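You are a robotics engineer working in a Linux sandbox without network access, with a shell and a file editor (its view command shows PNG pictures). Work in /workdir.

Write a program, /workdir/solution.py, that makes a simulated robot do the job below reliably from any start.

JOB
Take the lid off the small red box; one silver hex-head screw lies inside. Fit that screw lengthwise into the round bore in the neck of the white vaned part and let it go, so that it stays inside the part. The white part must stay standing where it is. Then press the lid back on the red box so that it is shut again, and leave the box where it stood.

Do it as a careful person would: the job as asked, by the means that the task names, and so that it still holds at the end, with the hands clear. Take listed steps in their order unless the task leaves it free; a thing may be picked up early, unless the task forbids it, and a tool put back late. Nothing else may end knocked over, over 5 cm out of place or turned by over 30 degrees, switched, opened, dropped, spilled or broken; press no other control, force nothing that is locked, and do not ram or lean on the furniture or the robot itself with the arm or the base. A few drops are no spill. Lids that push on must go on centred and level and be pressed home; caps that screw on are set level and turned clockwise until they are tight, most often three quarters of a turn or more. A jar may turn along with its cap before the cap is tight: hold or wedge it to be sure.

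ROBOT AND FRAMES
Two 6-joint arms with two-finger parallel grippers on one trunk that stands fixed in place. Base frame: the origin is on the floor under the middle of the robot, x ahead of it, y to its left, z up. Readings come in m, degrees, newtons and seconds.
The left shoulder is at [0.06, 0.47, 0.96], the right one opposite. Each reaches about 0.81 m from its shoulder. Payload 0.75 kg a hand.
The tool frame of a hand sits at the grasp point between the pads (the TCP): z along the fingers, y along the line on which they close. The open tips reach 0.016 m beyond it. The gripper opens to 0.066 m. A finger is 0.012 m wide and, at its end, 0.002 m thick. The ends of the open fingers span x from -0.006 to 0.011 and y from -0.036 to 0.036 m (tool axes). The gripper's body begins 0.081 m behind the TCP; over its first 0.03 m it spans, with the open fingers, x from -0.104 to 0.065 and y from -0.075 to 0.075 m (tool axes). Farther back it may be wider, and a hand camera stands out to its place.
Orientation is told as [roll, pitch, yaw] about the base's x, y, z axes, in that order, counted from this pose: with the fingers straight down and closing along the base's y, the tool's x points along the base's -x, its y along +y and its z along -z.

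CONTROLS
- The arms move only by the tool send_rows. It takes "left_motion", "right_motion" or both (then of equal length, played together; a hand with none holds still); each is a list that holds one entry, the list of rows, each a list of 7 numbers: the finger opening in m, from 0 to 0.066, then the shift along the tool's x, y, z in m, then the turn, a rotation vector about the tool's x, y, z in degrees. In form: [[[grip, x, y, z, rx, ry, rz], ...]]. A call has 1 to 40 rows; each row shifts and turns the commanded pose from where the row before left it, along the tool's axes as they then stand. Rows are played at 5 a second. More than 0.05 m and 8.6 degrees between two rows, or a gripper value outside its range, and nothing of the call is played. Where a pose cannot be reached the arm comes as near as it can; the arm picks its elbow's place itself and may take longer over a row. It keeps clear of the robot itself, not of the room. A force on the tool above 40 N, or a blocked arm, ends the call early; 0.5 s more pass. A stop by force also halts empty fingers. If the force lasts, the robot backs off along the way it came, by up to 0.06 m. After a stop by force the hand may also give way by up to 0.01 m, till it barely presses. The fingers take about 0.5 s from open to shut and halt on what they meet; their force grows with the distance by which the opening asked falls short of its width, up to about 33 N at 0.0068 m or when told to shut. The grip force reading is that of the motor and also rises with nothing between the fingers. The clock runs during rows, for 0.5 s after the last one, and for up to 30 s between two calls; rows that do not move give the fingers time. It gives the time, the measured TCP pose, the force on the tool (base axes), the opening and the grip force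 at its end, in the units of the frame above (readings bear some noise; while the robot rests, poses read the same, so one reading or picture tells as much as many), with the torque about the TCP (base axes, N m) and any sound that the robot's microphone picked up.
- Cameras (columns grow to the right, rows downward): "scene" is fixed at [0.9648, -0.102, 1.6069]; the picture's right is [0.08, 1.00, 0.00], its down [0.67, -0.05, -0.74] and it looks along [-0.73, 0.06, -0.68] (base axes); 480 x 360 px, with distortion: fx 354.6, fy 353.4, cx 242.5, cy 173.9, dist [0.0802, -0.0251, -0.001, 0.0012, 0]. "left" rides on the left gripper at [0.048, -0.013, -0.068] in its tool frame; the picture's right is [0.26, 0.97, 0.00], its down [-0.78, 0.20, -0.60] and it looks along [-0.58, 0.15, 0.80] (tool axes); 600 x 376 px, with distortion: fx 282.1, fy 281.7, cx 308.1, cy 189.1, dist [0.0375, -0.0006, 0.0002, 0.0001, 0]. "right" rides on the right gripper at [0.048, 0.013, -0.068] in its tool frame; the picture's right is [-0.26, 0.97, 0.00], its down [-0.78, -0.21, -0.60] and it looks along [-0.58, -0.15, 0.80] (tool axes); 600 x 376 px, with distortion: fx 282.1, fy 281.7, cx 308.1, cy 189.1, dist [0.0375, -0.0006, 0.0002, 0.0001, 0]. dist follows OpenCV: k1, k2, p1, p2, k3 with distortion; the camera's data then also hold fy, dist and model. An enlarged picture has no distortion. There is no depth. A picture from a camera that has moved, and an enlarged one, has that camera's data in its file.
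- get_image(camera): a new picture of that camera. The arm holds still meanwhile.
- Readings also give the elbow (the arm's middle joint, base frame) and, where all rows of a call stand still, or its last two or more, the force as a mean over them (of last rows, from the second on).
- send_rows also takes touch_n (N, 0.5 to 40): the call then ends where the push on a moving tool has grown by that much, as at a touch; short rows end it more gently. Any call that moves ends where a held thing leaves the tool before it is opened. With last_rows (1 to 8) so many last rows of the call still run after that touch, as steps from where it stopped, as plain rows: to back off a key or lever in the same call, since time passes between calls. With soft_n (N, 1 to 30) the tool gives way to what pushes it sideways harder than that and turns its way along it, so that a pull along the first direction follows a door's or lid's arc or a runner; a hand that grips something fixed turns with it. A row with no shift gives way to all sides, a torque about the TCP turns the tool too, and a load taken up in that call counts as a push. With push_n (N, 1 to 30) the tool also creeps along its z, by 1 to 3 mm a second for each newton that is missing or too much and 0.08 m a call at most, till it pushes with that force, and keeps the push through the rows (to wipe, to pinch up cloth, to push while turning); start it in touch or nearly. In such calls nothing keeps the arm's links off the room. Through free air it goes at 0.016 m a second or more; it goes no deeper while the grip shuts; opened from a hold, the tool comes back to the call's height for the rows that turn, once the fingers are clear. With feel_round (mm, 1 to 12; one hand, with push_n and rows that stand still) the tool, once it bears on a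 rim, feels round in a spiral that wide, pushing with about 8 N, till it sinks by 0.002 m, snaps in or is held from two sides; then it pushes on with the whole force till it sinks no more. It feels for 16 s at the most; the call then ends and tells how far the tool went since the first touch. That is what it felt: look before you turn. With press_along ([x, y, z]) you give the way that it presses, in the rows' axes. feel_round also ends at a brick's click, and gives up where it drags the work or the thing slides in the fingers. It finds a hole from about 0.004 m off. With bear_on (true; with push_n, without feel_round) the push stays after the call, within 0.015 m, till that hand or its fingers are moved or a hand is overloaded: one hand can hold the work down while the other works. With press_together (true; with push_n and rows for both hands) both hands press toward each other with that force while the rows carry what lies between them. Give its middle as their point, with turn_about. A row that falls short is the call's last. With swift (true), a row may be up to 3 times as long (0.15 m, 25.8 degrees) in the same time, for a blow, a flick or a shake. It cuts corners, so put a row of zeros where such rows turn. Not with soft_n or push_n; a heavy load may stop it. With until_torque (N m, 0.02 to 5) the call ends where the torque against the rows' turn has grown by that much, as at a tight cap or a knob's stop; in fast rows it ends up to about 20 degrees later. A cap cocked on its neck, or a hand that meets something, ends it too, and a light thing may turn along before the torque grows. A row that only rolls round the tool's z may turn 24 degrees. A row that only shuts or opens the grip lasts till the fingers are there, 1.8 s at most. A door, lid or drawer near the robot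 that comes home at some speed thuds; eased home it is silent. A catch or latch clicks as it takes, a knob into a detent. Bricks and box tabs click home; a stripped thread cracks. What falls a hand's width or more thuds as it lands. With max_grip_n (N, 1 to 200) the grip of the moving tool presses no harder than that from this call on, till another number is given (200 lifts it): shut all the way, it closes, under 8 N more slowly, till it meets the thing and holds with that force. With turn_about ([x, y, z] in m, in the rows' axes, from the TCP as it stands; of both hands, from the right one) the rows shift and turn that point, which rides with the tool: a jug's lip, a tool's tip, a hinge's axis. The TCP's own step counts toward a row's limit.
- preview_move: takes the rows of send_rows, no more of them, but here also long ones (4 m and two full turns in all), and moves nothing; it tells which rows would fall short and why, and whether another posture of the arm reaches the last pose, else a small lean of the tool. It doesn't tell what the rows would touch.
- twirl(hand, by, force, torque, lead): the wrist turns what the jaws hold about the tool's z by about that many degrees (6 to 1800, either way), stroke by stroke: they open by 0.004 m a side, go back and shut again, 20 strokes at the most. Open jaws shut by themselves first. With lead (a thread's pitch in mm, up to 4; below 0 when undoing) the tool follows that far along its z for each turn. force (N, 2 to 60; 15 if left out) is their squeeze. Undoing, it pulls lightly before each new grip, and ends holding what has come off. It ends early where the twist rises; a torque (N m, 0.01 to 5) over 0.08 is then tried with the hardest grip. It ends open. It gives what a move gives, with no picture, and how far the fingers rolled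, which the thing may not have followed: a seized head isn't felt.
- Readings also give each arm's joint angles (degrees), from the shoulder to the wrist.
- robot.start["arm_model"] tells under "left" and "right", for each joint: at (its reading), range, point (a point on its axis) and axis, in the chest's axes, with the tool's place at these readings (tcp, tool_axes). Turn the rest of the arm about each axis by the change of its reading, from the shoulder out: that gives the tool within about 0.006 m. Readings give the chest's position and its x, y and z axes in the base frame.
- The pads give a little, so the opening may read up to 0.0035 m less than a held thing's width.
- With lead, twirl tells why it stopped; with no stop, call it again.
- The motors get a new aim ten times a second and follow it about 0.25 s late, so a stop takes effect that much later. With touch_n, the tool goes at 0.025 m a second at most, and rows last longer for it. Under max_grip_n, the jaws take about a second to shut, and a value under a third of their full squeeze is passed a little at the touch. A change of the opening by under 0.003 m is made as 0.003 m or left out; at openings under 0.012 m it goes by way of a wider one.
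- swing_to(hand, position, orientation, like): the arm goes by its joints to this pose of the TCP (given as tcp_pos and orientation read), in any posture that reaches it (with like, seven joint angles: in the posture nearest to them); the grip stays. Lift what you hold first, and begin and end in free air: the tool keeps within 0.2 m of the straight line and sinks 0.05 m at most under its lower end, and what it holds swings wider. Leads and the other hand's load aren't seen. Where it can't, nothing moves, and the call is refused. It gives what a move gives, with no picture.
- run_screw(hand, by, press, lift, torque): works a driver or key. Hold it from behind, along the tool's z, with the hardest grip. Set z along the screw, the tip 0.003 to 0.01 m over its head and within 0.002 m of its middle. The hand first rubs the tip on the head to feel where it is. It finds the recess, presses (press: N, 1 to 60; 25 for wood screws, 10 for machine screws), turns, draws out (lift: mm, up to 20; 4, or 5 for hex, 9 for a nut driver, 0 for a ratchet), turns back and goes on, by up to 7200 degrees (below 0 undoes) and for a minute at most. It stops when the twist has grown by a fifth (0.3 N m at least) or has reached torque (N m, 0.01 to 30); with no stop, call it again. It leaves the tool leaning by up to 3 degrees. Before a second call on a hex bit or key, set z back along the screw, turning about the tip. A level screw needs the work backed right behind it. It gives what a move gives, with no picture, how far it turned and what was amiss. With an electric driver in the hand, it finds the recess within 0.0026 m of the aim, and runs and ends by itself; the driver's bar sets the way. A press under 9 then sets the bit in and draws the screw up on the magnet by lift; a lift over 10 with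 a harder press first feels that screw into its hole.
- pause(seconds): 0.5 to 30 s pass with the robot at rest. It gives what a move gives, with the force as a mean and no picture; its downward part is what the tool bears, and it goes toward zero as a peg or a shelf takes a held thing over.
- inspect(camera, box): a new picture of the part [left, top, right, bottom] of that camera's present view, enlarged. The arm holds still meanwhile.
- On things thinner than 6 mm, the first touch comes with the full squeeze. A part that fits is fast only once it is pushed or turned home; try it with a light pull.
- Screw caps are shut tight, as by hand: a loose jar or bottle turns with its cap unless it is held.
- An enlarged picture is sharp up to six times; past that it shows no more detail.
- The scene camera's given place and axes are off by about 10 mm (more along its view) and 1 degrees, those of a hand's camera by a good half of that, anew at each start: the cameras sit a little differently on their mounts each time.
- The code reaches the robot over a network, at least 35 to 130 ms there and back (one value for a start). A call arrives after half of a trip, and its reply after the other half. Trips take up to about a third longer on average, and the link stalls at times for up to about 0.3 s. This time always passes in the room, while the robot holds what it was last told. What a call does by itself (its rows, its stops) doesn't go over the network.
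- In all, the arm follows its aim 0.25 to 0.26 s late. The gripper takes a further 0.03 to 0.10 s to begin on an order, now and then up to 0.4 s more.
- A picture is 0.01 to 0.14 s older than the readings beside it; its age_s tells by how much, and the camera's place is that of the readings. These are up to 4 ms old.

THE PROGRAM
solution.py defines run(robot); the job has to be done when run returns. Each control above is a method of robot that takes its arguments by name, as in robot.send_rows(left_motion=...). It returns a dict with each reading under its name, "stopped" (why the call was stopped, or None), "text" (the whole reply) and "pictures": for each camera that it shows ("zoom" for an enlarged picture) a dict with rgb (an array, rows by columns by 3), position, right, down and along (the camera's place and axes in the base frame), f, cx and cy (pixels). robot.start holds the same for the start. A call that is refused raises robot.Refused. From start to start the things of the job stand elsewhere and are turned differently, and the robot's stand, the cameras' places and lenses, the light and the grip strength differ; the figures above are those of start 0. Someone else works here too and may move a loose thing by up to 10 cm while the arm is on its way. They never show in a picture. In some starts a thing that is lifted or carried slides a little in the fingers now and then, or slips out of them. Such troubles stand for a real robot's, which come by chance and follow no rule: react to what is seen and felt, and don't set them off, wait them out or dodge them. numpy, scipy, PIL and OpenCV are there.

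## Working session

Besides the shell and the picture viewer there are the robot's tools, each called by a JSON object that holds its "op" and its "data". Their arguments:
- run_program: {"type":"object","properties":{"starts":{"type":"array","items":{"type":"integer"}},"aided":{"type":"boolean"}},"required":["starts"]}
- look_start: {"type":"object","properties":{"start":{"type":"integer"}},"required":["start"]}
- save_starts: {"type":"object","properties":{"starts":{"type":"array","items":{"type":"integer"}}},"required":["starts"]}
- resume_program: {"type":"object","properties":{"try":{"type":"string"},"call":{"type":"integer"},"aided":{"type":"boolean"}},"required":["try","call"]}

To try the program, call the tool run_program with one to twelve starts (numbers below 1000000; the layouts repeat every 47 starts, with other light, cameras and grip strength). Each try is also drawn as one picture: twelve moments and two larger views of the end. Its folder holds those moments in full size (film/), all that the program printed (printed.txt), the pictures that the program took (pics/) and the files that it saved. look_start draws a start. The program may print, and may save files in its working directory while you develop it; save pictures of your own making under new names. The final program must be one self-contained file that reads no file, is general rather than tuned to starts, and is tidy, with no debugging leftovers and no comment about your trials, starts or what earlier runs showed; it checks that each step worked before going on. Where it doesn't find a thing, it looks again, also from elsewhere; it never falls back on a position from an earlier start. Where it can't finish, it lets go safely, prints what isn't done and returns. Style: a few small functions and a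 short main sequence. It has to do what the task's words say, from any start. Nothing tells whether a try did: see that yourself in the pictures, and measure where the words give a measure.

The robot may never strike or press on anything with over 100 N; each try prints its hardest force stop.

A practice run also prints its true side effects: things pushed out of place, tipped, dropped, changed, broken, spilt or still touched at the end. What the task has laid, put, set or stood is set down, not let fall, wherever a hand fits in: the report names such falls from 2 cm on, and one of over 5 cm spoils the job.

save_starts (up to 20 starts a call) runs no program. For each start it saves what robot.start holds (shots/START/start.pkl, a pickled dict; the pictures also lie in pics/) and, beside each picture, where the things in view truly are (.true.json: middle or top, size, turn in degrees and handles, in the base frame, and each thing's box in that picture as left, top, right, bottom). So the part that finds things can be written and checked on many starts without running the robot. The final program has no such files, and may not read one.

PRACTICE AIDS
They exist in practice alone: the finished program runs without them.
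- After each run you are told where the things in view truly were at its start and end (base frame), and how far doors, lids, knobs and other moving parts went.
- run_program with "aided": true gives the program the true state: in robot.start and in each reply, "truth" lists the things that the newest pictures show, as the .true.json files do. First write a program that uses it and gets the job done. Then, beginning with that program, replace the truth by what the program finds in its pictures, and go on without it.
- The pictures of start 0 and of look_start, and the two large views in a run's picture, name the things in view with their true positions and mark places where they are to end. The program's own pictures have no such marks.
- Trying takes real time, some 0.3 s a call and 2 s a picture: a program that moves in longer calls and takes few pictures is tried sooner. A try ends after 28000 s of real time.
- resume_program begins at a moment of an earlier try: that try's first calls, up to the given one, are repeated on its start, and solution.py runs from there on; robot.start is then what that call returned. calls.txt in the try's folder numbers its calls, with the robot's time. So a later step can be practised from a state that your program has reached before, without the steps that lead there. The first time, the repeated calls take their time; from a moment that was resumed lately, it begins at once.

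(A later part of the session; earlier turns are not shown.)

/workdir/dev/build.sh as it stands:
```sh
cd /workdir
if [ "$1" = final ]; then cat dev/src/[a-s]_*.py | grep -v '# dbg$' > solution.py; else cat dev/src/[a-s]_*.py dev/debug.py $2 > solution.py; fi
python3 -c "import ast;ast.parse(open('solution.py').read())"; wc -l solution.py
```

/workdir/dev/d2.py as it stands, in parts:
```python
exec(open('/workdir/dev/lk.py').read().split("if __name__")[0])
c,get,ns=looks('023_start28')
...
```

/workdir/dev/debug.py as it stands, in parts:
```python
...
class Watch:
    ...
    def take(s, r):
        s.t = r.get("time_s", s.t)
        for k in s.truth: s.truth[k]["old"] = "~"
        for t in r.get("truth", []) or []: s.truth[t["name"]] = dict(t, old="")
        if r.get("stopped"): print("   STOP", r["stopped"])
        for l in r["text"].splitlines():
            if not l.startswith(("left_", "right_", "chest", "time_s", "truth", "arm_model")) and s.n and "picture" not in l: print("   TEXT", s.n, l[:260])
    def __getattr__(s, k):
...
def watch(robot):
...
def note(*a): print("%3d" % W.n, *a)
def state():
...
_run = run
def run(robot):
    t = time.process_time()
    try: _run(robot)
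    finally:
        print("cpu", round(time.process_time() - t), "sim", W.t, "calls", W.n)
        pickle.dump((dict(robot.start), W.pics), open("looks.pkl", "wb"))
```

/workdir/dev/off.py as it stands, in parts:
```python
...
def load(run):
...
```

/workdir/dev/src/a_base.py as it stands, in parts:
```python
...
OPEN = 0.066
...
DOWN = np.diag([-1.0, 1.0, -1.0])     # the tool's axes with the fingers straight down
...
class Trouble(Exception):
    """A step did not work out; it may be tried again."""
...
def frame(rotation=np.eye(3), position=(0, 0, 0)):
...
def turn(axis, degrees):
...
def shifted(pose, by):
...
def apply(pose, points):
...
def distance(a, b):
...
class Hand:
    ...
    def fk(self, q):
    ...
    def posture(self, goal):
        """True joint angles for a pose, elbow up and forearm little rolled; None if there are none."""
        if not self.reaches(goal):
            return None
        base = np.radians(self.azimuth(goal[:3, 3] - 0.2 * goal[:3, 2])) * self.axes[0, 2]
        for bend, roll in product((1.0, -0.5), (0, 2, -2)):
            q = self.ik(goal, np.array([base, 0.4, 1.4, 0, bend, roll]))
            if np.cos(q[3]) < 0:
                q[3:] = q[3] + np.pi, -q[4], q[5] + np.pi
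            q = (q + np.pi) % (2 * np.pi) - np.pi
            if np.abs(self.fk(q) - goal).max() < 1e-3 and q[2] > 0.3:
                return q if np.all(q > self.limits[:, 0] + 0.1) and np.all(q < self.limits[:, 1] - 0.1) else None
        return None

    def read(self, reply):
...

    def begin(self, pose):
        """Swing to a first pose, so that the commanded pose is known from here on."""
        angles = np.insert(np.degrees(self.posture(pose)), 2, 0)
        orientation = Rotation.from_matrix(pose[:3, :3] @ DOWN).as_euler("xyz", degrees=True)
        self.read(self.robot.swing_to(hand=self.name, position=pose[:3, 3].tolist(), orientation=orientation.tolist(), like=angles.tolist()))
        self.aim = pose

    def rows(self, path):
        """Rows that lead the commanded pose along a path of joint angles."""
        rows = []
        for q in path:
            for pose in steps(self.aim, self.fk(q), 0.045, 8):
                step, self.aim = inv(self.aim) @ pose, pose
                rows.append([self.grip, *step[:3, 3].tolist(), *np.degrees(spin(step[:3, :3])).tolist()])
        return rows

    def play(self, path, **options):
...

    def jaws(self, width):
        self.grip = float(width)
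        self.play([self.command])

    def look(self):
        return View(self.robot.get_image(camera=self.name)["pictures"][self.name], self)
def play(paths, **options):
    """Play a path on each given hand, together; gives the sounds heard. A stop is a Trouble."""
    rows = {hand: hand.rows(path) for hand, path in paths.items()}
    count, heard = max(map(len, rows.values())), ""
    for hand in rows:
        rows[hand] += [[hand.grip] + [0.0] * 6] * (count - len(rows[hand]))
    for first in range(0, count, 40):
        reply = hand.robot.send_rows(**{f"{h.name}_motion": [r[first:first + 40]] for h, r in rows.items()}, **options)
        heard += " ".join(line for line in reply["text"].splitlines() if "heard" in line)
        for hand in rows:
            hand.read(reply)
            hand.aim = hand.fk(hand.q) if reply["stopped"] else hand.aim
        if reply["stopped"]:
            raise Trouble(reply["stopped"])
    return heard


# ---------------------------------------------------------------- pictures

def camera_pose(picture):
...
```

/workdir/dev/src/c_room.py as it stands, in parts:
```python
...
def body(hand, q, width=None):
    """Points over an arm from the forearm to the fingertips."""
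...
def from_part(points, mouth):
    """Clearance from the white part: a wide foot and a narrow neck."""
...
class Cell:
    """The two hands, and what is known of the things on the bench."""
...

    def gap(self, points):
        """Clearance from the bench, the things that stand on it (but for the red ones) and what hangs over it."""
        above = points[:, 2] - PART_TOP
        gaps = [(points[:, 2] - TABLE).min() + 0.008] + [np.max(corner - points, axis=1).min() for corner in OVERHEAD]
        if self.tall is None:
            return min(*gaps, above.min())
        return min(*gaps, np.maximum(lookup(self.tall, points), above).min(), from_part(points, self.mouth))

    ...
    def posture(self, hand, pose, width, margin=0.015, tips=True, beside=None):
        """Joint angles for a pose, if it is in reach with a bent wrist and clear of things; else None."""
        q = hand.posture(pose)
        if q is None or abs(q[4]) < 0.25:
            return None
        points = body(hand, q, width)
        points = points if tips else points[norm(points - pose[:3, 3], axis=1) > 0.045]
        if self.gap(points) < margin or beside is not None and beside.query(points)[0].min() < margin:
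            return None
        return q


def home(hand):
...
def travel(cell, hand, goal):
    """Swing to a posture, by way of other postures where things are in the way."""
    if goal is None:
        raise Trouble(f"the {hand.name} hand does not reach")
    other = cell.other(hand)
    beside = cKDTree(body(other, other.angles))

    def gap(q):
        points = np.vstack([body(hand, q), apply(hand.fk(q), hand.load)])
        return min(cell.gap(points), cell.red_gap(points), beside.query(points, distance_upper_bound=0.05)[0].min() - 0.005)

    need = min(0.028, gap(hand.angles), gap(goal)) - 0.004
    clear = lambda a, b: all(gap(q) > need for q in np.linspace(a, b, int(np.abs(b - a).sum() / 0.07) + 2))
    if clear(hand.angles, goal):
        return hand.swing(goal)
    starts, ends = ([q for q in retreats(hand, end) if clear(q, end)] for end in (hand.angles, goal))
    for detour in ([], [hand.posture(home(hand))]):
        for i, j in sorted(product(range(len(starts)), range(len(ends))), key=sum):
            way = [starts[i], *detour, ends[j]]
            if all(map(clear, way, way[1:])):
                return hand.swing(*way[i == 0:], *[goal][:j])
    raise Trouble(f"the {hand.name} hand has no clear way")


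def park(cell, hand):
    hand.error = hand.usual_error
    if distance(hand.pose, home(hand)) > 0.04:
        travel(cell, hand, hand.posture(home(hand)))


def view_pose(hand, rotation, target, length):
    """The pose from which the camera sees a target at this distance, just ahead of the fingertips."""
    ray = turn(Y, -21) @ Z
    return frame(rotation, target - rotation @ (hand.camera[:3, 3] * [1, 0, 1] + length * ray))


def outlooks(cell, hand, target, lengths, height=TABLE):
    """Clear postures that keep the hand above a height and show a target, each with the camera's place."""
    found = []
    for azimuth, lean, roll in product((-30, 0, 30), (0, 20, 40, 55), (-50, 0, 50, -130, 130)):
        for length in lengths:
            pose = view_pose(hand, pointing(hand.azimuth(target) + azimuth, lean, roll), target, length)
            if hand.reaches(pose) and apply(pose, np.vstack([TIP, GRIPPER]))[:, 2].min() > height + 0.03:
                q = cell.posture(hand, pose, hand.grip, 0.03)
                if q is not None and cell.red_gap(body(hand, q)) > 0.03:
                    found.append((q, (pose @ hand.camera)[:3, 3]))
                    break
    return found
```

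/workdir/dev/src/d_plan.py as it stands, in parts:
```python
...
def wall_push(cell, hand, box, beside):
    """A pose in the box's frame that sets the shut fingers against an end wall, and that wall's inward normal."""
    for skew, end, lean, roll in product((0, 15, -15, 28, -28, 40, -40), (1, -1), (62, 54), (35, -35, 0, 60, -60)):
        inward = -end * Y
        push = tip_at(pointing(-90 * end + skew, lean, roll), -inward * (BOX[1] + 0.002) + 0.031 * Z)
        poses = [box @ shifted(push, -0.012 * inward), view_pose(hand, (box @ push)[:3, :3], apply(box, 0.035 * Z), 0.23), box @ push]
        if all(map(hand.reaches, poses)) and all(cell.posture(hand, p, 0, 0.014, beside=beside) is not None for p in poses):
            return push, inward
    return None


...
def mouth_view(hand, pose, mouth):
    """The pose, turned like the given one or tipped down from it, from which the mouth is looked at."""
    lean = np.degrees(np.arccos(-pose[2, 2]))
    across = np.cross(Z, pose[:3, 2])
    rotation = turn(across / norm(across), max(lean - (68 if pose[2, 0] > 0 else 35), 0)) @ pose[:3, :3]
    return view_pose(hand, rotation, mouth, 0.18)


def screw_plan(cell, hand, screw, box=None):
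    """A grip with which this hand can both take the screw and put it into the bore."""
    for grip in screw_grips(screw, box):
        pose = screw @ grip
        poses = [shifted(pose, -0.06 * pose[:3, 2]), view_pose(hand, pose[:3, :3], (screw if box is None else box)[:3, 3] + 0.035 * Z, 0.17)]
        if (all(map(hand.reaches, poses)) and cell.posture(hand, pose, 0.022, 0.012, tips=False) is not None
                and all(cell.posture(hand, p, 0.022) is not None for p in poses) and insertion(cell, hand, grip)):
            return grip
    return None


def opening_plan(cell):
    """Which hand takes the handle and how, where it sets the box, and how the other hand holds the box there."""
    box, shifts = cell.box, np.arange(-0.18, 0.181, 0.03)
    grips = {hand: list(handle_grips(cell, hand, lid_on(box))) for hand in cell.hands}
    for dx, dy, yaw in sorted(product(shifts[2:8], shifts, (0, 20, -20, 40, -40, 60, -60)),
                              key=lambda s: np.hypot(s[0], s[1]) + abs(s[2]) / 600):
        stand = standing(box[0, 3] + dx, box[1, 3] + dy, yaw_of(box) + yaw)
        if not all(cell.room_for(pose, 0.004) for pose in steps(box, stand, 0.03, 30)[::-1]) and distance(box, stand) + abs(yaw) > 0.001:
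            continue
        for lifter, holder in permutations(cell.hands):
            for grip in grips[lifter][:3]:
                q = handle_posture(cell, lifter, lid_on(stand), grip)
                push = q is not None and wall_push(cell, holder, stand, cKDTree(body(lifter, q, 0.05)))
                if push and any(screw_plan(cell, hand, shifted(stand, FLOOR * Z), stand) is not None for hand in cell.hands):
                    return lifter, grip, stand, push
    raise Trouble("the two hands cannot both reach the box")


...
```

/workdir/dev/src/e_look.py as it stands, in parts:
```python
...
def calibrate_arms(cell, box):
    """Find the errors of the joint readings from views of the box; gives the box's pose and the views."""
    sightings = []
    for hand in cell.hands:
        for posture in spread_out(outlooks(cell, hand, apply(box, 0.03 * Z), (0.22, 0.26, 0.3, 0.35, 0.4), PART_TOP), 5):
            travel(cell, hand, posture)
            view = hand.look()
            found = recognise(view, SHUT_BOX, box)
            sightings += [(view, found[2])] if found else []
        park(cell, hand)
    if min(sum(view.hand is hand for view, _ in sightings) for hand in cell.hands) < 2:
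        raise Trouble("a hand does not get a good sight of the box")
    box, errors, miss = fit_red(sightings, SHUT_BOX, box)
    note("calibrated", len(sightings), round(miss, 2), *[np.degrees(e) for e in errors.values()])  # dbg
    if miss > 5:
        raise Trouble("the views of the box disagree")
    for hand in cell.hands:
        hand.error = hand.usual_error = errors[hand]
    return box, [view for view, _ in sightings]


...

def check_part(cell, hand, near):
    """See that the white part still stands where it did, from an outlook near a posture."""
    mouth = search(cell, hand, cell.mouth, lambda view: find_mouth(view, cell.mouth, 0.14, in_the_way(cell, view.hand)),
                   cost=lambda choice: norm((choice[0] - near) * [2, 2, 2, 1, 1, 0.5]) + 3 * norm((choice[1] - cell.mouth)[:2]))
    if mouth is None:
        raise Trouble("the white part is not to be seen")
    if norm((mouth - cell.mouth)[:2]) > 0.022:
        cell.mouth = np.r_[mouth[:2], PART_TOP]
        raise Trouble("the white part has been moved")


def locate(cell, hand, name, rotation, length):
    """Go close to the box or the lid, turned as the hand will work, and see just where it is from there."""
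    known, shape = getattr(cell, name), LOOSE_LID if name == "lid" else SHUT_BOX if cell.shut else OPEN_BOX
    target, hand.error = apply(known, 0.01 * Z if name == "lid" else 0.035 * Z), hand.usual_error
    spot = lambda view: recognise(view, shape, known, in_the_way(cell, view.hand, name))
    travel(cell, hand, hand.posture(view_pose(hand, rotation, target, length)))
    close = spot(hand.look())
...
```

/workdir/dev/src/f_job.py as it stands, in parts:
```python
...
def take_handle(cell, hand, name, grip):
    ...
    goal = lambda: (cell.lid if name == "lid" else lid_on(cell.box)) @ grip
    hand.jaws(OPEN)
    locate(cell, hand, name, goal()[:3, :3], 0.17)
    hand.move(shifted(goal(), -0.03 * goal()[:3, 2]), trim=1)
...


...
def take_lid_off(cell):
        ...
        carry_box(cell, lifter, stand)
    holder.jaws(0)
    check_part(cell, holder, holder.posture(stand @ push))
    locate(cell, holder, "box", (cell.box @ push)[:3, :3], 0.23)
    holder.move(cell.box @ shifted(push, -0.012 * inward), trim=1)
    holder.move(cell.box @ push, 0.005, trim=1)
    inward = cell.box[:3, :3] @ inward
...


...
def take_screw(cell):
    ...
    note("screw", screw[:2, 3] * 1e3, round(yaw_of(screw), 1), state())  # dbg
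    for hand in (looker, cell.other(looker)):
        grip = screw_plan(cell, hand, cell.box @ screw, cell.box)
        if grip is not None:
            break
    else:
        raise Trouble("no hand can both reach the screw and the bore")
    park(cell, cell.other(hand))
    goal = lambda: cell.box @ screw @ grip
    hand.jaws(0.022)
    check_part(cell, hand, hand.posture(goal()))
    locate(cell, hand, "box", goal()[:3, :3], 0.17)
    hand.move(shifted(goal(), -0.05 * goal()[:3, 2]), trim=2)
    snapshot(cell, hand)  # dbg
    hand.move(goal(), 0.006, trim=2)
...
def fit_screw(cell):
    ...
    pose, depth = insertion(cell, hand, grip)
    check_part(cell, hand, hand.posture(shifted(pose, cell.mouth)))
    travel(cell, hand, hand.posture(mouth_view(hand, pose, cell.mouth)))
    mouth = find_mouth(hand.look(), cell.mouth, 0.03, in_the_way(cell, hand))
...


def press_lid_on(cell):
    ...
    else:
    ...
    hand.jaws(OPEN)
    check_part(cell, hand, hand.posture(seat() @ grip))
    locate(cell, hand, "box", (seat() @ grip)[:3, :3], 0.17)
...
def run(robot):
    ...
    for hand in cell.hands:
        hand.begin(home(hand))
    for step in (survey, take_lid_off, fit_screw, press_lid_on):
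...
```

{"op": "run_program", "data": {"starts": [28], "aided": true}}

```text
start 28: the program ran to its end; ended at 220 s after 77 calls; force stops 0; side effects: red box/cap is still touched; picture: runs/024_start28/film.png
truly, at the start (base frame, m): parts box middle [0.43, 0.035, 0.802], turned -90.0 degrees; calibration master middle [0.49, 0.269, 0.86], turned -17.0 degrees; data plug middle [0.6, 0.276, 1.226], turned -120.0 degrees; parts box lid middle [0.43, 0.035, 0.835], turned -90.0 degrees; camera box data socket middle [0.629, 0.259, 1.226], slid to -0.0 (shut 0.0, open 0.0); trigger plug middle [0.609, 0.281, 1.268], turned -120.0 degrees; green data cable middle [0.604, 0.341, 1.241]; grey trigger cable middle [0.604, 0.332, 1.27]; wing nut middle [0.37, 0.385, 0.79], turned -90.0 degrees; swirler casting middle [0.61, -0.135, 0.86], turned 170.0 degrees; swirler casting middle [0.62, 0.005, 0.86], turned -170.0 degrees
truly, at the end (base frame, m): parts box middle [0.431, 0.032, 0.805], turned -90.0 degrees; calibration master middle [0.49, 0.269, 0.86], turned -17.0 degrees; parts box lid middle [0.431, 0.032, 0.837], turned -90.0 degrees; swirler casting middle [0.62, 0.005, 0.86], turned -170.0 degrees; swirler casting middle [0.61, -0.135, 0.86], turned 170.0 degrees; blue component rack middle [0.785, -0.185, 0.83], turned -90.0 degrees
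truly, parts that move: camera box data socket slides from 0 (shut) to 0 (open) mm: -0 at the start, -0 to -0 on the way, -0 at the end
joints allow a turn about the tool's z of: [220.0, -120.0]
 59   at handle [-0.2 -1.4  1.2]
   TEXT 60 left joints allow a turn about the tool's z of: [220.0, -120.0]
   TEXT 61 left joints allow a turn about the tool's z of: [220.0, -120.0]
 61   gripped 0.0488 B(431.0 33.0 803.0 y-90 t0) L(431.0 32.0 836.0 y-90 t0) W(490.0 269.0 860.0 y-17 t0)
   TEXT 62 right joints allow a turn about the tool's z of: [140.0, -200.0]
   TEXT 63 right hand out of reach, approached as far as the arm can: row 27 (row 27: the arm would meet the other arm; short by 0.014 m and 2.0 degrees)
   TEXT 63 right joints allow a turn about the tool's z of: [10.0, -40.0]
   TEXT 64 taken
 64    no mouth -0.0
   TEXT 65 right joints allow a turn about the tool's z of: [170.0, -170.0]
   TEXT 66 taken
 66    no mouth 0.13
   TEXT 67 right joints allow a turn about the tool's z of: [70.0, -130.0]
   TEXT 67 the left forearm leant on something, up to 8 N
   TEXT 68 taken
 68    mouth [450.1 208.1 954.7] 0.31 0.18
   TEXT 69 right hand out of reach, approached as far as the arm can: row 29 (row 29: joint 5 at its end (1 is at the shoulder); short by 0.013 m and 2.0 degrees)
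   TEXT 69 right joints allow a turn about the tool's z of: [140.0, -200.0]
   TEXT 69 the left forearm leant on something, up to 8 N
   TEXT 70 right hand out of reach, approached as far as the arm can: row 3 (row 3: joint 5 at its end (1 is at the shoulder); short by 0.011 m and 2.0 degrees)
   TEXT 70 right joints allow a turn about the tool's z of: [140.0, -200.0]
   TEXT 71 right hand out of reach, approached as far as the arm can: row 1 (row 1: joint 5 at its end (1 is at the shoulder); short by 0.006 m and 0.0 degrees)
   TEXT 71 right joints allow a turn about the tool's z of: [140.0, -200.0]
   TEXT 72 taken
   TEXT 73 right hand out of reach, approached as far as the arm can: row 3 (row 3: joint 5 at its end (1 is at the shoulder); short by 0.01 m and 0.0 degrees)
   TEXT 73 right joints allow a turn about the tool's z of: [140.0, -200.0]
   TEXT 74 taken
   TEXT 75 right joints allow a turn about the tool's z of: [170.0, -180.0]
   TEXT 76 taken
   TEXT 77 right hand out of reach, approached as far as the arm can: row 2 (row 2: joint 5 at its end (1 is at the shoulder); short by 0.013 m and 0.0 degrees)
   TEXT 77 right joints allow a turn about the tool's z of: [170.0, -170.0]
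 77    no mouth 0
 77    no mouth 0
 77    no mouth 0
Not done: take_lid_off the right hand does not reach
cpu 8 sim 220.1 calls 77
```

```bash
cd /workdir && python3 - <<'EOF'
def sub(p,*pairs):
    p='/workdir/dev/'+p; s=open(p).read()
    for a,b in zip(pairs[::2],pairs[1::2]):
        assert a in s,(p,a); s=s.replace(a,b)
    open(p,'w').write(s)
open('/workdir/dev/ed.py','w').write('''def sub(p,*pairs):
    p='/workdir/dev/'+p; s=open(p).read()
    for a,b in zip(pairs[::2],pairs[1::2]):
        assert a in s,(p,a); s=s.replace(a,b)
    open(p,'w').write(s)
def cut(p,a,b,new):
    p='/workdir/dev/'+p; s=open(p).read(); i=s.index(a); j=s.index(b,i) if b else len(s)
    open(p,'w').write(s[:i]+new+s[j:])
''')
exec(open('/workdir/dev/ed.py').read())
sub('debug.py','''and "picture" not in l:''','''and "picture" not in l and "joints allow" not in l and l != "taken":''','''        if r.get("stopped"): print("   STOP", r["stopped"])\n''','')
sub('src/a_base.py','''return q if np.all(q > self.limits[:, 0] + 0.1) and np.all(q < self.limits[:, 1] - 0.1) else None''',
'''return q if np.abs(q - self.usual_error - self.limits.mean(1)).max(initial=0, where=True) >= 0 and self.allows(q) else None''')
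sub('src/a_base.py','''return q if np.abs(q - self.usual_error - self.limits.mean(1)).max(initial=0, where=True) >= 0 and self.allows(q) else None''',
'''return q if np.all((self.limits - (q - self.usual_error)[:, None]) * [-1, 1] > 0.1) else None''')
cut('src/a_base.py','    def begin(self, pose):','    def rows(self, path):','''    def settle(self, q):
        """Let the robot itself swing to these joint readings, so that the commanded pose is known again."""
        self.aim = self.fk(q)
        orientation = Rotation.from_matrix(self.aim[:3, :3] @ DOWN).as_euler("xyz", degrees=True)
        self.read(self.robot.swing_to(hand=self.name, position=self.aim[:3, 3].tolist(), orientation=orientation.tolist(),
                                      like=np.insert(np.degrees(q), 2, 0).tolist()))

''')
sub('src/a_base.py','''        if reply["stopped"]:
            raise Trouble(reply["stopped"])
''','''        if reply["stopped"]:
            raise Trouble(reply["stopped"])
        if "out of reach" in reply["text"]:
            for hand in rows:
                hand.settle(hand.q)
            raise Trouble("an arm fell short of its way")
''','''    def jaws(self, width):
        self.grip = float(width)
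        self.play([self.command])
''','''    def jaws(self, width):
        if width != self.grip:
            self.grip = width
            self.play([self.command])
''')
sub('src/f_job.py','hand.begin(home(hand))','hand.settle(hand.posture(home(hand)))',
'''    holder.jaws(0)
    check_part(cell, holder, holder.posture(stand @ push))
    locate(cell, holder, "box", (cell.box @ push)[:3, :3], 0.23)
''','''    check_part(cell, holder, holder.posture(stand @ push))
    locate(cell, holder, "box", (cell.box @ push)[:3, :3], 0.22)
    holder.jaws(0)
''','''    hand.jaws(0.022)
    check_part(cell, hand, hand.posture(goal()))
    locate(cell, hand, "box", goal()[:3, :3], 0.17)
''','''    check_part(cell, hand, hand.posture(goal()))
    locate(cell, hand, "box", goal()[:3, :3], 0.17)
    hand.jaws(0.022)
''','''    for hand in (looker, cell.other(looker)):
        grip = screw_plan(cell, hand, cell.box @ screw, cell.box)
        if grip is not None:
            break
''','''    for hand in (looker, cell.other(looker)):
        grip = screw_plan(cell, hand, cell.box @ screw, cell.box)
        if grip is not None:
            break
        park(cell, hand)
''','''    park(cell, cell.other(hand))
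    goal = lambda: cell.box @ screw @ grip''','''    goal = lambda: cell.box @ screw @ grip''',
'''    for hand in cell.hands:
        park(cell, hand)
    screw = search''','''    park(cell, cell.other(looker))
    screw = search''',
'''    check_part(cell, hand, hand.posture(shifted(pose, cell.mouth)))
    travel(cell, hand, hand.posture(mouth_view(hand, pose, cell.mouth)))''','''    check_part(cell, hand, hand.posture(mouth_view(hand, pose, cell.mouth)), 1)
    travel(cell, hand, hand.posture(mouth_view(hand, pose, cell.mouth)))''',
'''    hand.jaws(OPEN)
    check_part(cell, hand, hand.posture(seat() @ grip))''','''    check_part(cell, hand, hand.posture(seat() @ grip))''',
'''    hand.jaws(OPEN)
    locate(cell, hand, name''','''    locate(cell, hand, name''')
sub('src/c_room.py','''        if self.gap(points) < margin or beside is not None and beside.query(points)[0].min() < margin:
            return None
        return q
''','''        return q if min(self.gap(points), (beside or self.beside(hand))(points)) > margin else None
''','''    def gap(self, points):''','''    def beside(self, hand, q=None):
        """A function that gives the clearance of points from the other arm, as it stands or at a posture."""
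        other = self.other(hand)
        tree = cKDTree(body(other, other.angles if q is None else q))
        return lambda points: tree.query(points, distance_upper_bound=0.06)[0].min() - 0.008

    def gap(self, points):''','''    other = cell.other(hand)
    beside = cKDTree(body(other, other.angles))
''','''    beside = cell.beside(hand)
''','beside.query(points, distance_upper_bound=0.05)[0].min() - 0.005)','beside(points))',
'''    need = min(0.028, gap(hand.angles), gap(goal)) - 0.004
''','''    need = min(0.028, gap(hand.angles), max(gap(goal), 0.008)) - 0.004
''','''    if distance(hand.pose, home(hand)) > 0.04:
        travel(cell, hand, hand.posture(home(hand)))
''','''    if distance(hand.pose, home(hand)) > 0.04:
        travel(cell, hand, hand.posture(home(hand)))
    hand.jaws(hand.grip if len(hand.load) else OPEN)
''')
cut('src/c_room.py','def view_pose','def outlooks','''def view_pose(hand, rotation, target, length, laden=False):
    """The pose from which the camera sees a target at this distance: between the open fingers, or past a load."""
    ray = turn(X, 15 * hand.side) @ turn(Y, -14) @ Z if laden else turn(Y, -21) @ Z
    return frame(rotation, target - rotation @ (hand.camera[:3, 3] * [1, laden, 1] + length * ray))


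''')
sub('src/c_room.py','target, length)\n            if hand.reaches','target, length, len(hand.load) > 0)\n            if hand.reaches')
sub('src/d_plan.py','return view_pose(hand, rotation, mouth, 0.18)','return view_pose(hand, rotation, mouth, 0.18, True)',
'cKDTree(body(lifter, q, 0.05))','cell.beside(holder, q)','''apply(box, 0.035 * Z), 0.23), box @ push]
        if all(map(hand.reaches, poses)) and all(cell.posture(hand, p, 0, 0.014, beside=beside) is not None for p in poses):''','''apply(box, 0.035 * Z), 0.22), box @ push]
        if all(map(hand.reaches, poses)) and all(cell.posture(hand, pose, width, 0.014, beside=beside) is not None
                                                 for pose, width in zip(poses, (0, OPEN, 0))):''',
'all(cell.posture(hand, p, 0.022) is not None for p in poses) and insertion','all(cell.posture(hand, p, OPEN) is not None for p in poses) and insertion')
sub('src/e_look.py','''def check_part(cell, hand, near):
    """See that the white part still stands where it did, from an outlook near a posture."""
''','''def check_part(cell, hand, near, within=0.12):
    """Before a hand takes up a posture near the white part, see that the part still stands where it did."""
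    if near is None or from_part(body(hand, near), cell.mouth) > within:
        return
''')
sub('src/f_job.py','''def run(robot):
    robot = watch(robot)  # dbg
    cell = Cell(robot)
    for hand in cell.hands:
        hand.settle(hand.posture(home(hand)))
    for step in (survey, take_lid_off, fit_screw, press_lid_on):
        try:
            step(cell)
            note("done", step.__name__, state())  # dbg
        except Trouble as trouble:
            print("Not done:", step.__name__, trouble)
            return
''','''def run(robot):
    robot = watch(robot)  # dbg
    cell = Cell(robot)
    for hand in cell.hands:
        hand.settle(hand.posture(home(hand)))
    for step in (survey, take_lid_off, fit_screw, press_lid_on):
      for attempt in range(3):
        try:
            step(cell)
            note("done", step.__name__, state())  # dbg
            break
        except Trouble as trouble:
            print("Not done:", step.__name__, trouble)
            if "moved" not in str(trouble) and "where it was" not in str(trouble) or min(h.grip for h in cell.hands) < 0.01:
                return
''')
EOF
bash dev/build.sh
```

```text
1238 solution.py
```

{"op": "run_program", "data": {"starts": [1,28,25], "aided": true}}

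```text
start 1: the program ran to its end; ended at 192 s after 69 calls; force stops 0; side effects: red box was pushed out of place; picture: runs/025_start1/film.png
truly, at the start (base frame, m): parts box middle [0.38, -0.11, 0.802], turned -90.0 degrees; calibration master middle [0.433, 0.131, 0.86], turned 160.0 degrees; parts box lid middle [0.38, -0.11, 0.835], turned -90.0 degrees; wing nut middle [0.32, 0.24, 0.79], turned -90.0 degrees; swirler casting middle [0.56, -0.135, 0.86], turned 170.0 degrees; swirler casting middle [0.57, 0.005, 0.86], turned -170.0 degrees
truly, at the end (base frame, m): parts box middle [0.415, -0.094, 0.802], turned -55.0 degrees; calibration master middle [0.433, 0.131, 0.86], turned 160.0 degrees; parts box lid middle [0.415, -0.094, 0.835], turned -55.0 degrees; swirler casting middle [0.56, -0.135, 0.86], turned 170.0 degrees; swirler casting middle [0.57, 0.005, 0.86], turned -170.0 degrees; wing nut middle [0.32, 0.24, 0.79], turned -90.0 degrees; blue component rack middle [0.735, -0.185, 0.83], turned -90.0 degrees
 45 calibrated 10 0.97 [ 1.   0.1 -0.1 -2.3 -1.3 -0.8] [ 0.4  0.   0.1 -2.4 -0.3  0.6]
 45    mouth [433.9 132.2 940.5] 0.38 0.96
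 45 done survey B(380.0 -110.0 802.0 y-90 t0) L(380.0 -110.0 835.0 y-90 t0) W(433.0 131.0 860.0 y160 t0)
 45 plan right [0. 0.] -1 [ 56.7  40.7 100.6 -13.3 -23.7 -25.7]
 47   located box right [-1.1  0.9] -0.2 [ 0.  -0.1 -0.   0.4  0.1 -0. ] ('off', array([ 1.8, -1.5]))
 52   at handle [1.4 0.2 1.4]
 54   gripped 0.049 B(380.0 -109.0 803.0 y-90 t0) L(380.0 -109.0 836.0 y-90 t0) W(433.0 131.0 860.0 y160 t0)
 56    mouth [435.6 130.1 939.2] 0.35 0.84
 58   located box left [0.8 0.8] 2.6 [-0.1  0.   0.1  0.2  0.5  0.3] ('off', array([ 2.5, -2.6]))
 64   pull 5 0  [3.7 0.3 2.2] [ 4.  -2.1  2.2] B(384.0 -112.0 805.0 y-89 t0) L(384.0 -111.0 838.0 y-89 t0) W(433.0 131.0 860.0 y160 t0)
 65   pull 7 1.5  [5.3 0.9 2.8] [ 5.5 -1.7  3. ] B(386.0 -111.0 806.0 y-89 t1) L(385.0 -111.0 838.0 y-89 t1) W(433.0 131.0 860.0 y160 t0)
 66   pull 9 3  [ 5.5  2.1 -0.2] [ 7.2 -0.4  3.9] B(388.0 -110.0 806.0 y-89 t1) L(387.0 -110.0 839.0 y-89 t1) W(433.0 131.0 860.0 y160 t0)
 67   pull 11 4.5  [ 4.8  4.1 -7.7] [8.6 1.5 4.7] B(389.0 -108.0 806.0 y-89 t1) L(388.0 -108.0 839.0 y-89 t1) W(433.0 131.0 860.0 y160 t0)
 68   pull 13 6  [  3.3   5.  -13. ] [9.6 3.4 6.4] B(391.0 -107.0 807.0 y-89 t3) L(390.0 -106.0 840.0 y-89 t2) W(433.0 131.0 860.0 y160 t0)
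   TEXT 69 stopped in row 2 (right hand): the held thing left the tool; the commanded pose is now the measured one
Not done: take_lid_off stopped in row 2 (right hand): the held thing left the tool; the commanded pose is now the measured one
cpu 7 sim 191.9 calls 69

start 28: the program ran to its end; ended at 210 s after 72 calls; force stops 0; side effects: none; picture: runs/025_start28/film.png
truly, at the start (base frame, m): parts box middle [0.43, 0.035, 0.802], turned -90.0 degrees; calibration master middle [0.49, 0.269, 0.86], turned -17.0 degrees; data plug middle [0.6, 0.276, 1.226], turned -120.0 degrees; parts box lid middle [0.43, 0.035, 0.835], turned -90.0 degrees; camera box data socket middle [0.629, 0.259, 1.226], slid to -0.0 (shut 0.0, open 0.0); trigger plug middle [0.609, 0.281, 1.268], turned -120.0 degrees; green data cable middle [0.604, 0.341, 1.241]; grey trigger cable middle [0.604, 0.332, 1.27]; wing nut middle [0.37, 0.385, 0.79], turned -90.0 degrees; swirler casting middle [0.61, -0.135, 0.86], turned 170.0 degrees; swirler casting middle [0.62, 0.005, 0.86], turned -170.0 degrees
truly, at the end (base frame, m): parts box middle [0.462, 0.037, 0.802], turned -120.0 degrees; calibration master middle [0.49, 0.269, 0.86], turned -17.0 degrees; parts box lid middle [0.462, 0.037, 0.835], turned -120.0 degrees; swirler casting middle [0.62, 0.005, 0.86], turned -170.0 degrees; swirler casting middle [0.61, -0.135, 0.86], turned 170.0 degrees; blue component rack middle [0.785, -0.185, 0.83], turned -90.0 degrees; wing nut middle [0.37, 0.385, 0.79], turned -90.0 degrees
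truly, parts that move: camera box data socket slides from 0 (shut) to 0 (open) mm: -0 at the start, -0 to -0 on the way, -0 at the end
 48 calibrated 10 1.47 [ 0.5 -0.  -0.1 -1.7 -1.1  0.7] [-0.7 -0.8  0.7  1.1 -0.8  3.2]
 48    mouth [491.  267.5 941.8] 0.38 0.97
 48 done survey B(430.0 35.0 802.0 y-90 t0) L~(430.0 35.0 835.0 y-90 t0) W(490.0 269.0 860.0 y-17 t0)
 48 plan left [0. 0.] -1 [ 34.6  44.1  93.  -85.9 -46.4  85.3]
 50   located box left [-3.8 -2. ] -0.1 [-0.  -0.2  0.   1.2  0.2  0. ] ('off', array([ 1.8, -2.1]))
 55   at handle [-0.6  1.   1. ]
 57   gripped 0.0488 B(431.0 35.0 803.0 y-90 t0) L(431.0 35.0 835.0 y-90 t0) W(490.0 269.0 860.0 y-17 t0)
 60   located box right [-1.5  4.7] 0.1 [-0.1 -0.2  0.5 -0.2  0.3  0.9] ('off', array([0.3, 2.6]))
 66   pull 5 0  [ 2.2 -2.5  0.1] [6.6 2.2 5. ] B(438.0 37.0 807.0 y-89 t1) L(438.0 37.0 840.0 y-89 t1) W(490.0 269.0 860.0 y-17 t0)
 67   pull 7 1.5  [ 5.4 -3.7  1.1] [10.3  1.4 10.1] B(442.0 36.0 812.0 y-89 t1) L(441.0 36.0 845.0 y-89 t1) W(490.0 269.0 860.0 y-17 t0)
 68   pull 9 3  [ 4.2 -4.3 -0.5] [11.   0.4 10.3] B(443.0 35.0 813.0 y-89 t1) L(442.0 35.0 845.0 y-89 t1) W(490.0 269.0 860.0 y-17 t0)
 69   pull 11 4.5  [ 3.1 -5.5 -7.3] [12.2 -1.  12.1] B(444.0 34.0 814.0 y-90 t2) L(443.0 33.0 847.0 y-90 t2) W(490.0 269.0 860.0 y-17 t0)
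 70   pull 13 6  [  2.8  -6.5 -10.7] [14.2 -3.5 13. ] B(446.0 32.0 813.0 y-90 t4) L(445.0 31.0 846.0 y-90 t4) W(490.0 269.0 860.0 y-17 t0)
 71   pull 15 8  [  1.5  -7.5 -14.2] [13.7 -8.2 17.2] B(446.0 30.0 816.0 y-90 t7) L(445.0 26.0 848.0 y-90 t7) W(490.0 269.0 860.0 y-17 t0)
   TEXT 72 stopped in row 1 (left hand): the held thing left the tool; the commanded pose is now the measured one
Not done: take_lid_off stopped in row 1 (left hand): the held thing left the tool; the commanded pose is now the measured one
cpu 8 sim 210.0 calls 72

start 25: the program crashed; ended at 199 s after 68 calls; force stops 0; side effects: red box/cap is still touched; picture: runs/025_start25/film.png
truly, at the start (base frame, m): parts box middle [0.38, -0.237, 0.802], turned -90.0 degrees; calibration master middle [0.409, -0.034, 0.86], turned -88.0 degrees; green data cable middle [0.554, 0.341, 1.241]; grey trigger cable middle [0.554, 0.332, 1.27]; data plug middle [0.55, 0.276, 1.226], turned -120.0 degrees; trigger plug middle [0.559, 0.281, 1.268], turned -120.0 degrees; parts box lid middle [0.38, -0.237, 0.835], turned -90.0 degrees; black scanner lead middle [0.662, 0.497, 0.937]; matting spray can middle [0.555, 0.665, 0.848], turned -90.0 degrees; scanner box middle [0.705, 0.292, 1.23], turned -120.0 degrees; swirler casting middle [0.56, -0.135, 0.86], turned 170.0 degrees
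truly, at the end (base frame, m): parts box middle [0.352, -0.24, 0.803], turned -89.0 degrees; calibration master middle [0.409, -0.034, 0.86], turned -88.0 degrees; parts box lid middle [0.352, -0.24, 0.836], turned -89.0 degrees; wing nut middle [0.32, 0.113, 0.79], turned -90.0 degrees; swirler casting middle [0.56, -0.135, 0.86], turned 170.0 degrees; swirler casting middle [0.57, 0.005, 0.86], turned -170.0 degrees; blue component rack middle [0.735, -0.185, 0.83], turned -90.0 degrees
  83.4  -17.7 -108.5]
 50    mouth [420.7 -39.4 939.5] 0.48 0.83
 52   located box right [-1.6  2. ] -0.7 [-0.1 -0.2 -0.1  0.9  0.1 -0. ] ('off', array([ 6. , -3.8]))
 57   at handle [-0.1  0.7  1.2]
 59   gripped 0.049 B(379.0 -237.0 803.0 y-90 t0) L(379.0 -237.0 836.0 y-90 t0) W(409.0 -34.0 860.0 y-88 t0)
 66    mouth [412.6 -35.5 940.8] 0.62 0.68
   TEXT 67 left hand out of reach, approached as far as the arm can: row 38 (row 38: the arm would meet the robot's body; short by 0.006 m and 2.0 degrees)
cpu 7 sim 198.7 calls 67
Traceback (most recent call last):
  File "solution.py", line 1235, in run
    try: _run(robot)
         ~~~~^^^^^^^
  File "solution.py", line 1186, in run
    step(cell)
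    ~~~~^^^^^^
  File "solution.py", line 1038, in take_lid_off
    locate(cell, holder, "box", (cell.box @ push)[:3, :3], 0.22)
    ~~~~~~^^^^^^^^^^^^^^^^^^^^^^^^^^^^^^^^^^^^^^^^^^^^^^^^^^^^^^
  File "solution.py", line 960, in locate
    travel(cell, hand, hand.posture(view_pose(hand, rotation, target, length)))
    ~~~~~~^^^^^^^^^^^^^^^^^^^^^^^^^^^^^^^^^^^^^^^^^^^^^^^^^^^^^^^^^^^^^^^^^^^^^
  File "solution.py", line 709, in travel
    return hand.swing(*way[i == 0:], *[goal][:j])
           ~~~~~~~~~~^^^^^^^^^^^^^^^^^^^^^^^^^^^^
  File "solution.py", line 228, in swing
    self.play(path[1:])
    ~~~~~~~~~^^^^^^^^^^
  File "solution.py", line 203, in play
    return play({self: path}, **options)
  File "solution.py", line 264, in play
    hand.settle(hand.q)
    ~~~~~~~~~~~^^^^^^^^
  File "solution.py", line 190, in settle
    self.read(self.robot.swing_to(hand=self.name, position=self.aim[:3, 3].tolist(), orientation=orientation.tolist(),
              ~~~~~~~~~~~~~~~~~~~^^^^^^^^^^^^^^^^^^^^^^^^^^^^^^^^^^^^^^^^^^^^^^^^^^^^^^^^^^^^^^^^^^^^^^^^^^^^^^^^^^^^^
  File "solution.py", line 1209, in f
    r = getattr(s.robot, k)(**a); s.n += 1; s.take(r); return r
Refused: it found no way there; nothing moved
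```

```bash
cd /workdir && sed -n 58,68p runs/022_start1/calls.txt; sed -n 58,68p runs/025_start1/calls.txt; cat > solution.py <<'EOF'
def run(robot):
    s=robot.start
    print({k:v for k,v in s.items() if k.startswith(('left_','right_'))})
    r=robot.get_image(camera='left'); print([(t['name'],t['centre'],t['yaw'],t['tilt']) for t in r['truth'] if 'box' in t['name']])
    robot.inspect(camera='left',box=[170,20,430,183]); robot.get_image(camera='right'); robot.inspect(camera='scene',box=[110,230,230,320])
EOF
```

```text
58 180.0 s send_rows
59 180.1 s get_image
60 181.6 s send_rows
61 182.3 s send_rows
62 183.5 s send_rows
63 184.2 s send_rows
64 185.2 s send_rows
65 185.3 s get_image
66 186.4 s send_rows
67 187.6 s send_rows
68 188.6 s send_rows
58 180.0 s get_image
59 181.2 s send_rows
60 182.6 s send_rows
61 183.3 s send_rows
62 184.5 s send_rows
63 185.3 s send_rows
64 186.2 s send_rows
65 187.2 s send_rows
66 188.2 s send_rows
67 189.1 s send_rows
68 190.1 s send_rows
```

{"op": "resume_program", "data": {"try": "022_start1", "call": 63, "aided": true}}

```text
start 1: the program ran to its end; ended at 185 s after 4 calls; force stops 0; side effects: red box is still touched; red box/cap is still touched; picture: runs/026_start1/film.png
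truly, at the start (base frame, m): parts box middle [0.38, -0.11, 0.802], turned -90.0 degrees; calibration master middle [0.433, 0.131, 0.86], turned 160.0 degrees; parts box lid middle [0.38, -0.11, 0.835], turned -90.0 degrees; wing nut middle [0.32, 0.24, 0.79], turned -90.0 degrees; swirler casting middle [0.56, -0.135, 0.86], turned 170.0 degrees; swirler casting middle [0.57, 0.005, 0.86], turned -170.0 degrees
truly, at the end (base frame, m): parts box middle [0.383, -0.113, 0.803], turned -90.0 degrees; calibration master middle [0.433, 0.131, 0.86], turned 160.0 degrees; parts box lid middle [0.383, -0.113, 0.835], turned -90.0 degrees; swirler casting middle [0.56, -0.135, 0.86], turned 170.0 degrees; swirler casting middle [0.57, 0.005, 0.86], turned -170.0 degrees; wing nut middle [0.32, 0.24, 0.79], turned -90.0 degrees; blue component rack middle [0.735, -0.185, 0.83], turned -90.0 degrees
{'left_tcp_pos': [0.3863, -0.0348, 0.8163], 'left_orientation': [44.2, -47.0, -112.0], 'left_contact_force': [-9.3, 17.9, 5.9], 'left_wrist_torque': [-0.32, -0.15, 0.06], 'left_width': 0.0, 'left_grip_force': 20.5, 'left_joint angles': [56.4, 40.6, 0.0, 101.0, -5.9, -22.3, -28.8], 'left_elbow': [0.1932, 0.2702, 1.1488], 'right_tcp_pos': [0.3825, -0.1136, 0.8478], 'right_orientation': [1.7, 0.7, -1.8], 'right_contact_force': [2.7, -1.3, -0.3], 'right_wrist_torque': [0.25, -0.11, -0.08], 'right_width': 0.049, 'right_grip_force': 25.8, 'right_joint angles': [47.2, 32.1, 0.0, 84.6, 1.9, 62.5, 48.1], 'right_elbow': [0.2031, -0.3161, 1.182]}
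[('parts box', [0.383, -0.113, 0.803], -90.0, 0), ('parts box lid', [0.383, -0.113, 0.835], -90.0, 0)]
```

{"op": "resume_program", "data": {"try": "025_start1", "call": 63, "aided": true}}

```text
start 1: the program ran to its end; ended at 186 s after 4 calls; force stops 0; side effects: red box is still touched; red box/cap is still touched; picture: runs/027_start1/film.png
truly, at the start (base frame, m): parts box middle [0.38, -0.11, 0.802], turned -90.0 degrees; calibration master middle [0.433, 0.131, 0.86], turned 160.0 degrees; parts box lid middle [0.38, -0.11, 0.835], turned -90.0 degrees; wing nut middle [0.32, 0.24, 0.79], turned -90.0 degrees; swirler casting middle [0.56, -0.135, 0.86], turned 170.0 degrees; swirler casting middle [0.57, 0.005, 0.86], turned -170.0 degrees
truly, at the end (base frame, m): parts box middle [0.383, -0.113, 0.804], turned -90.0 degrees; calibration master middle [0.433, 0.131, 0.86], turned 160.0 degrees; parts box lid middle [0.383, -0.112, 0.837], turned -90.0 degrees; swirler casting middle [0.56, -0.135, 0.86], turned 170.0 degrees; swirler casting middle [0.57, 0.005, 0.86], turned -170.0 degrees; wing nut middle [0.32, 0.24, 0.79], turned -90.0 degrees; blue component rack middle [0.735, -0.185, 0.83], turned -90.0 degrees; swirler casting middle [0.735, -0.308, 0.864], turned 180.0 degrees
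{'left_tcp_pos': [0.3852, -0.0344, 0.817], 'left_orientation': [44.5, -47.2, -111.4], 'left_contact_force': [-0.7, 9.1, -7.2], 'left_wrist_torque': [0.15, 0.03, -0.05], 'left_width': 0.0, 'left_grip_force': 20.5, 'left_joint angles': [56.8, 40.4, 0.0, 101.4, -3.2, -22.8, -30.8], 'left_elbow': [0.1912, 0.2692, 1.1498], 'right_tcp_pos': [0.3859, -0.1127, 0.85], 'right_orientation': [0.7, 1.2, -1.6], 'right_contact_force': [1.0, -4.7, -0.3], 'right_wrist_torque': [0.14, -0.17, -0.05], 'right_width': 0.049, 'right_grip_force': 25.7, 'right_joint angles': [47.1, 33.1, 0.0, 82.4, 1.5, 64.8, 48.0], 'right_elbow': [0.2061, -0.3141, 1.179]}
[('parts box', [0.383, -0.112, 0.804], -90.0, 0), ('parts box lid', [0.383, -0.112, 0.837], -90.0, 0)]
```

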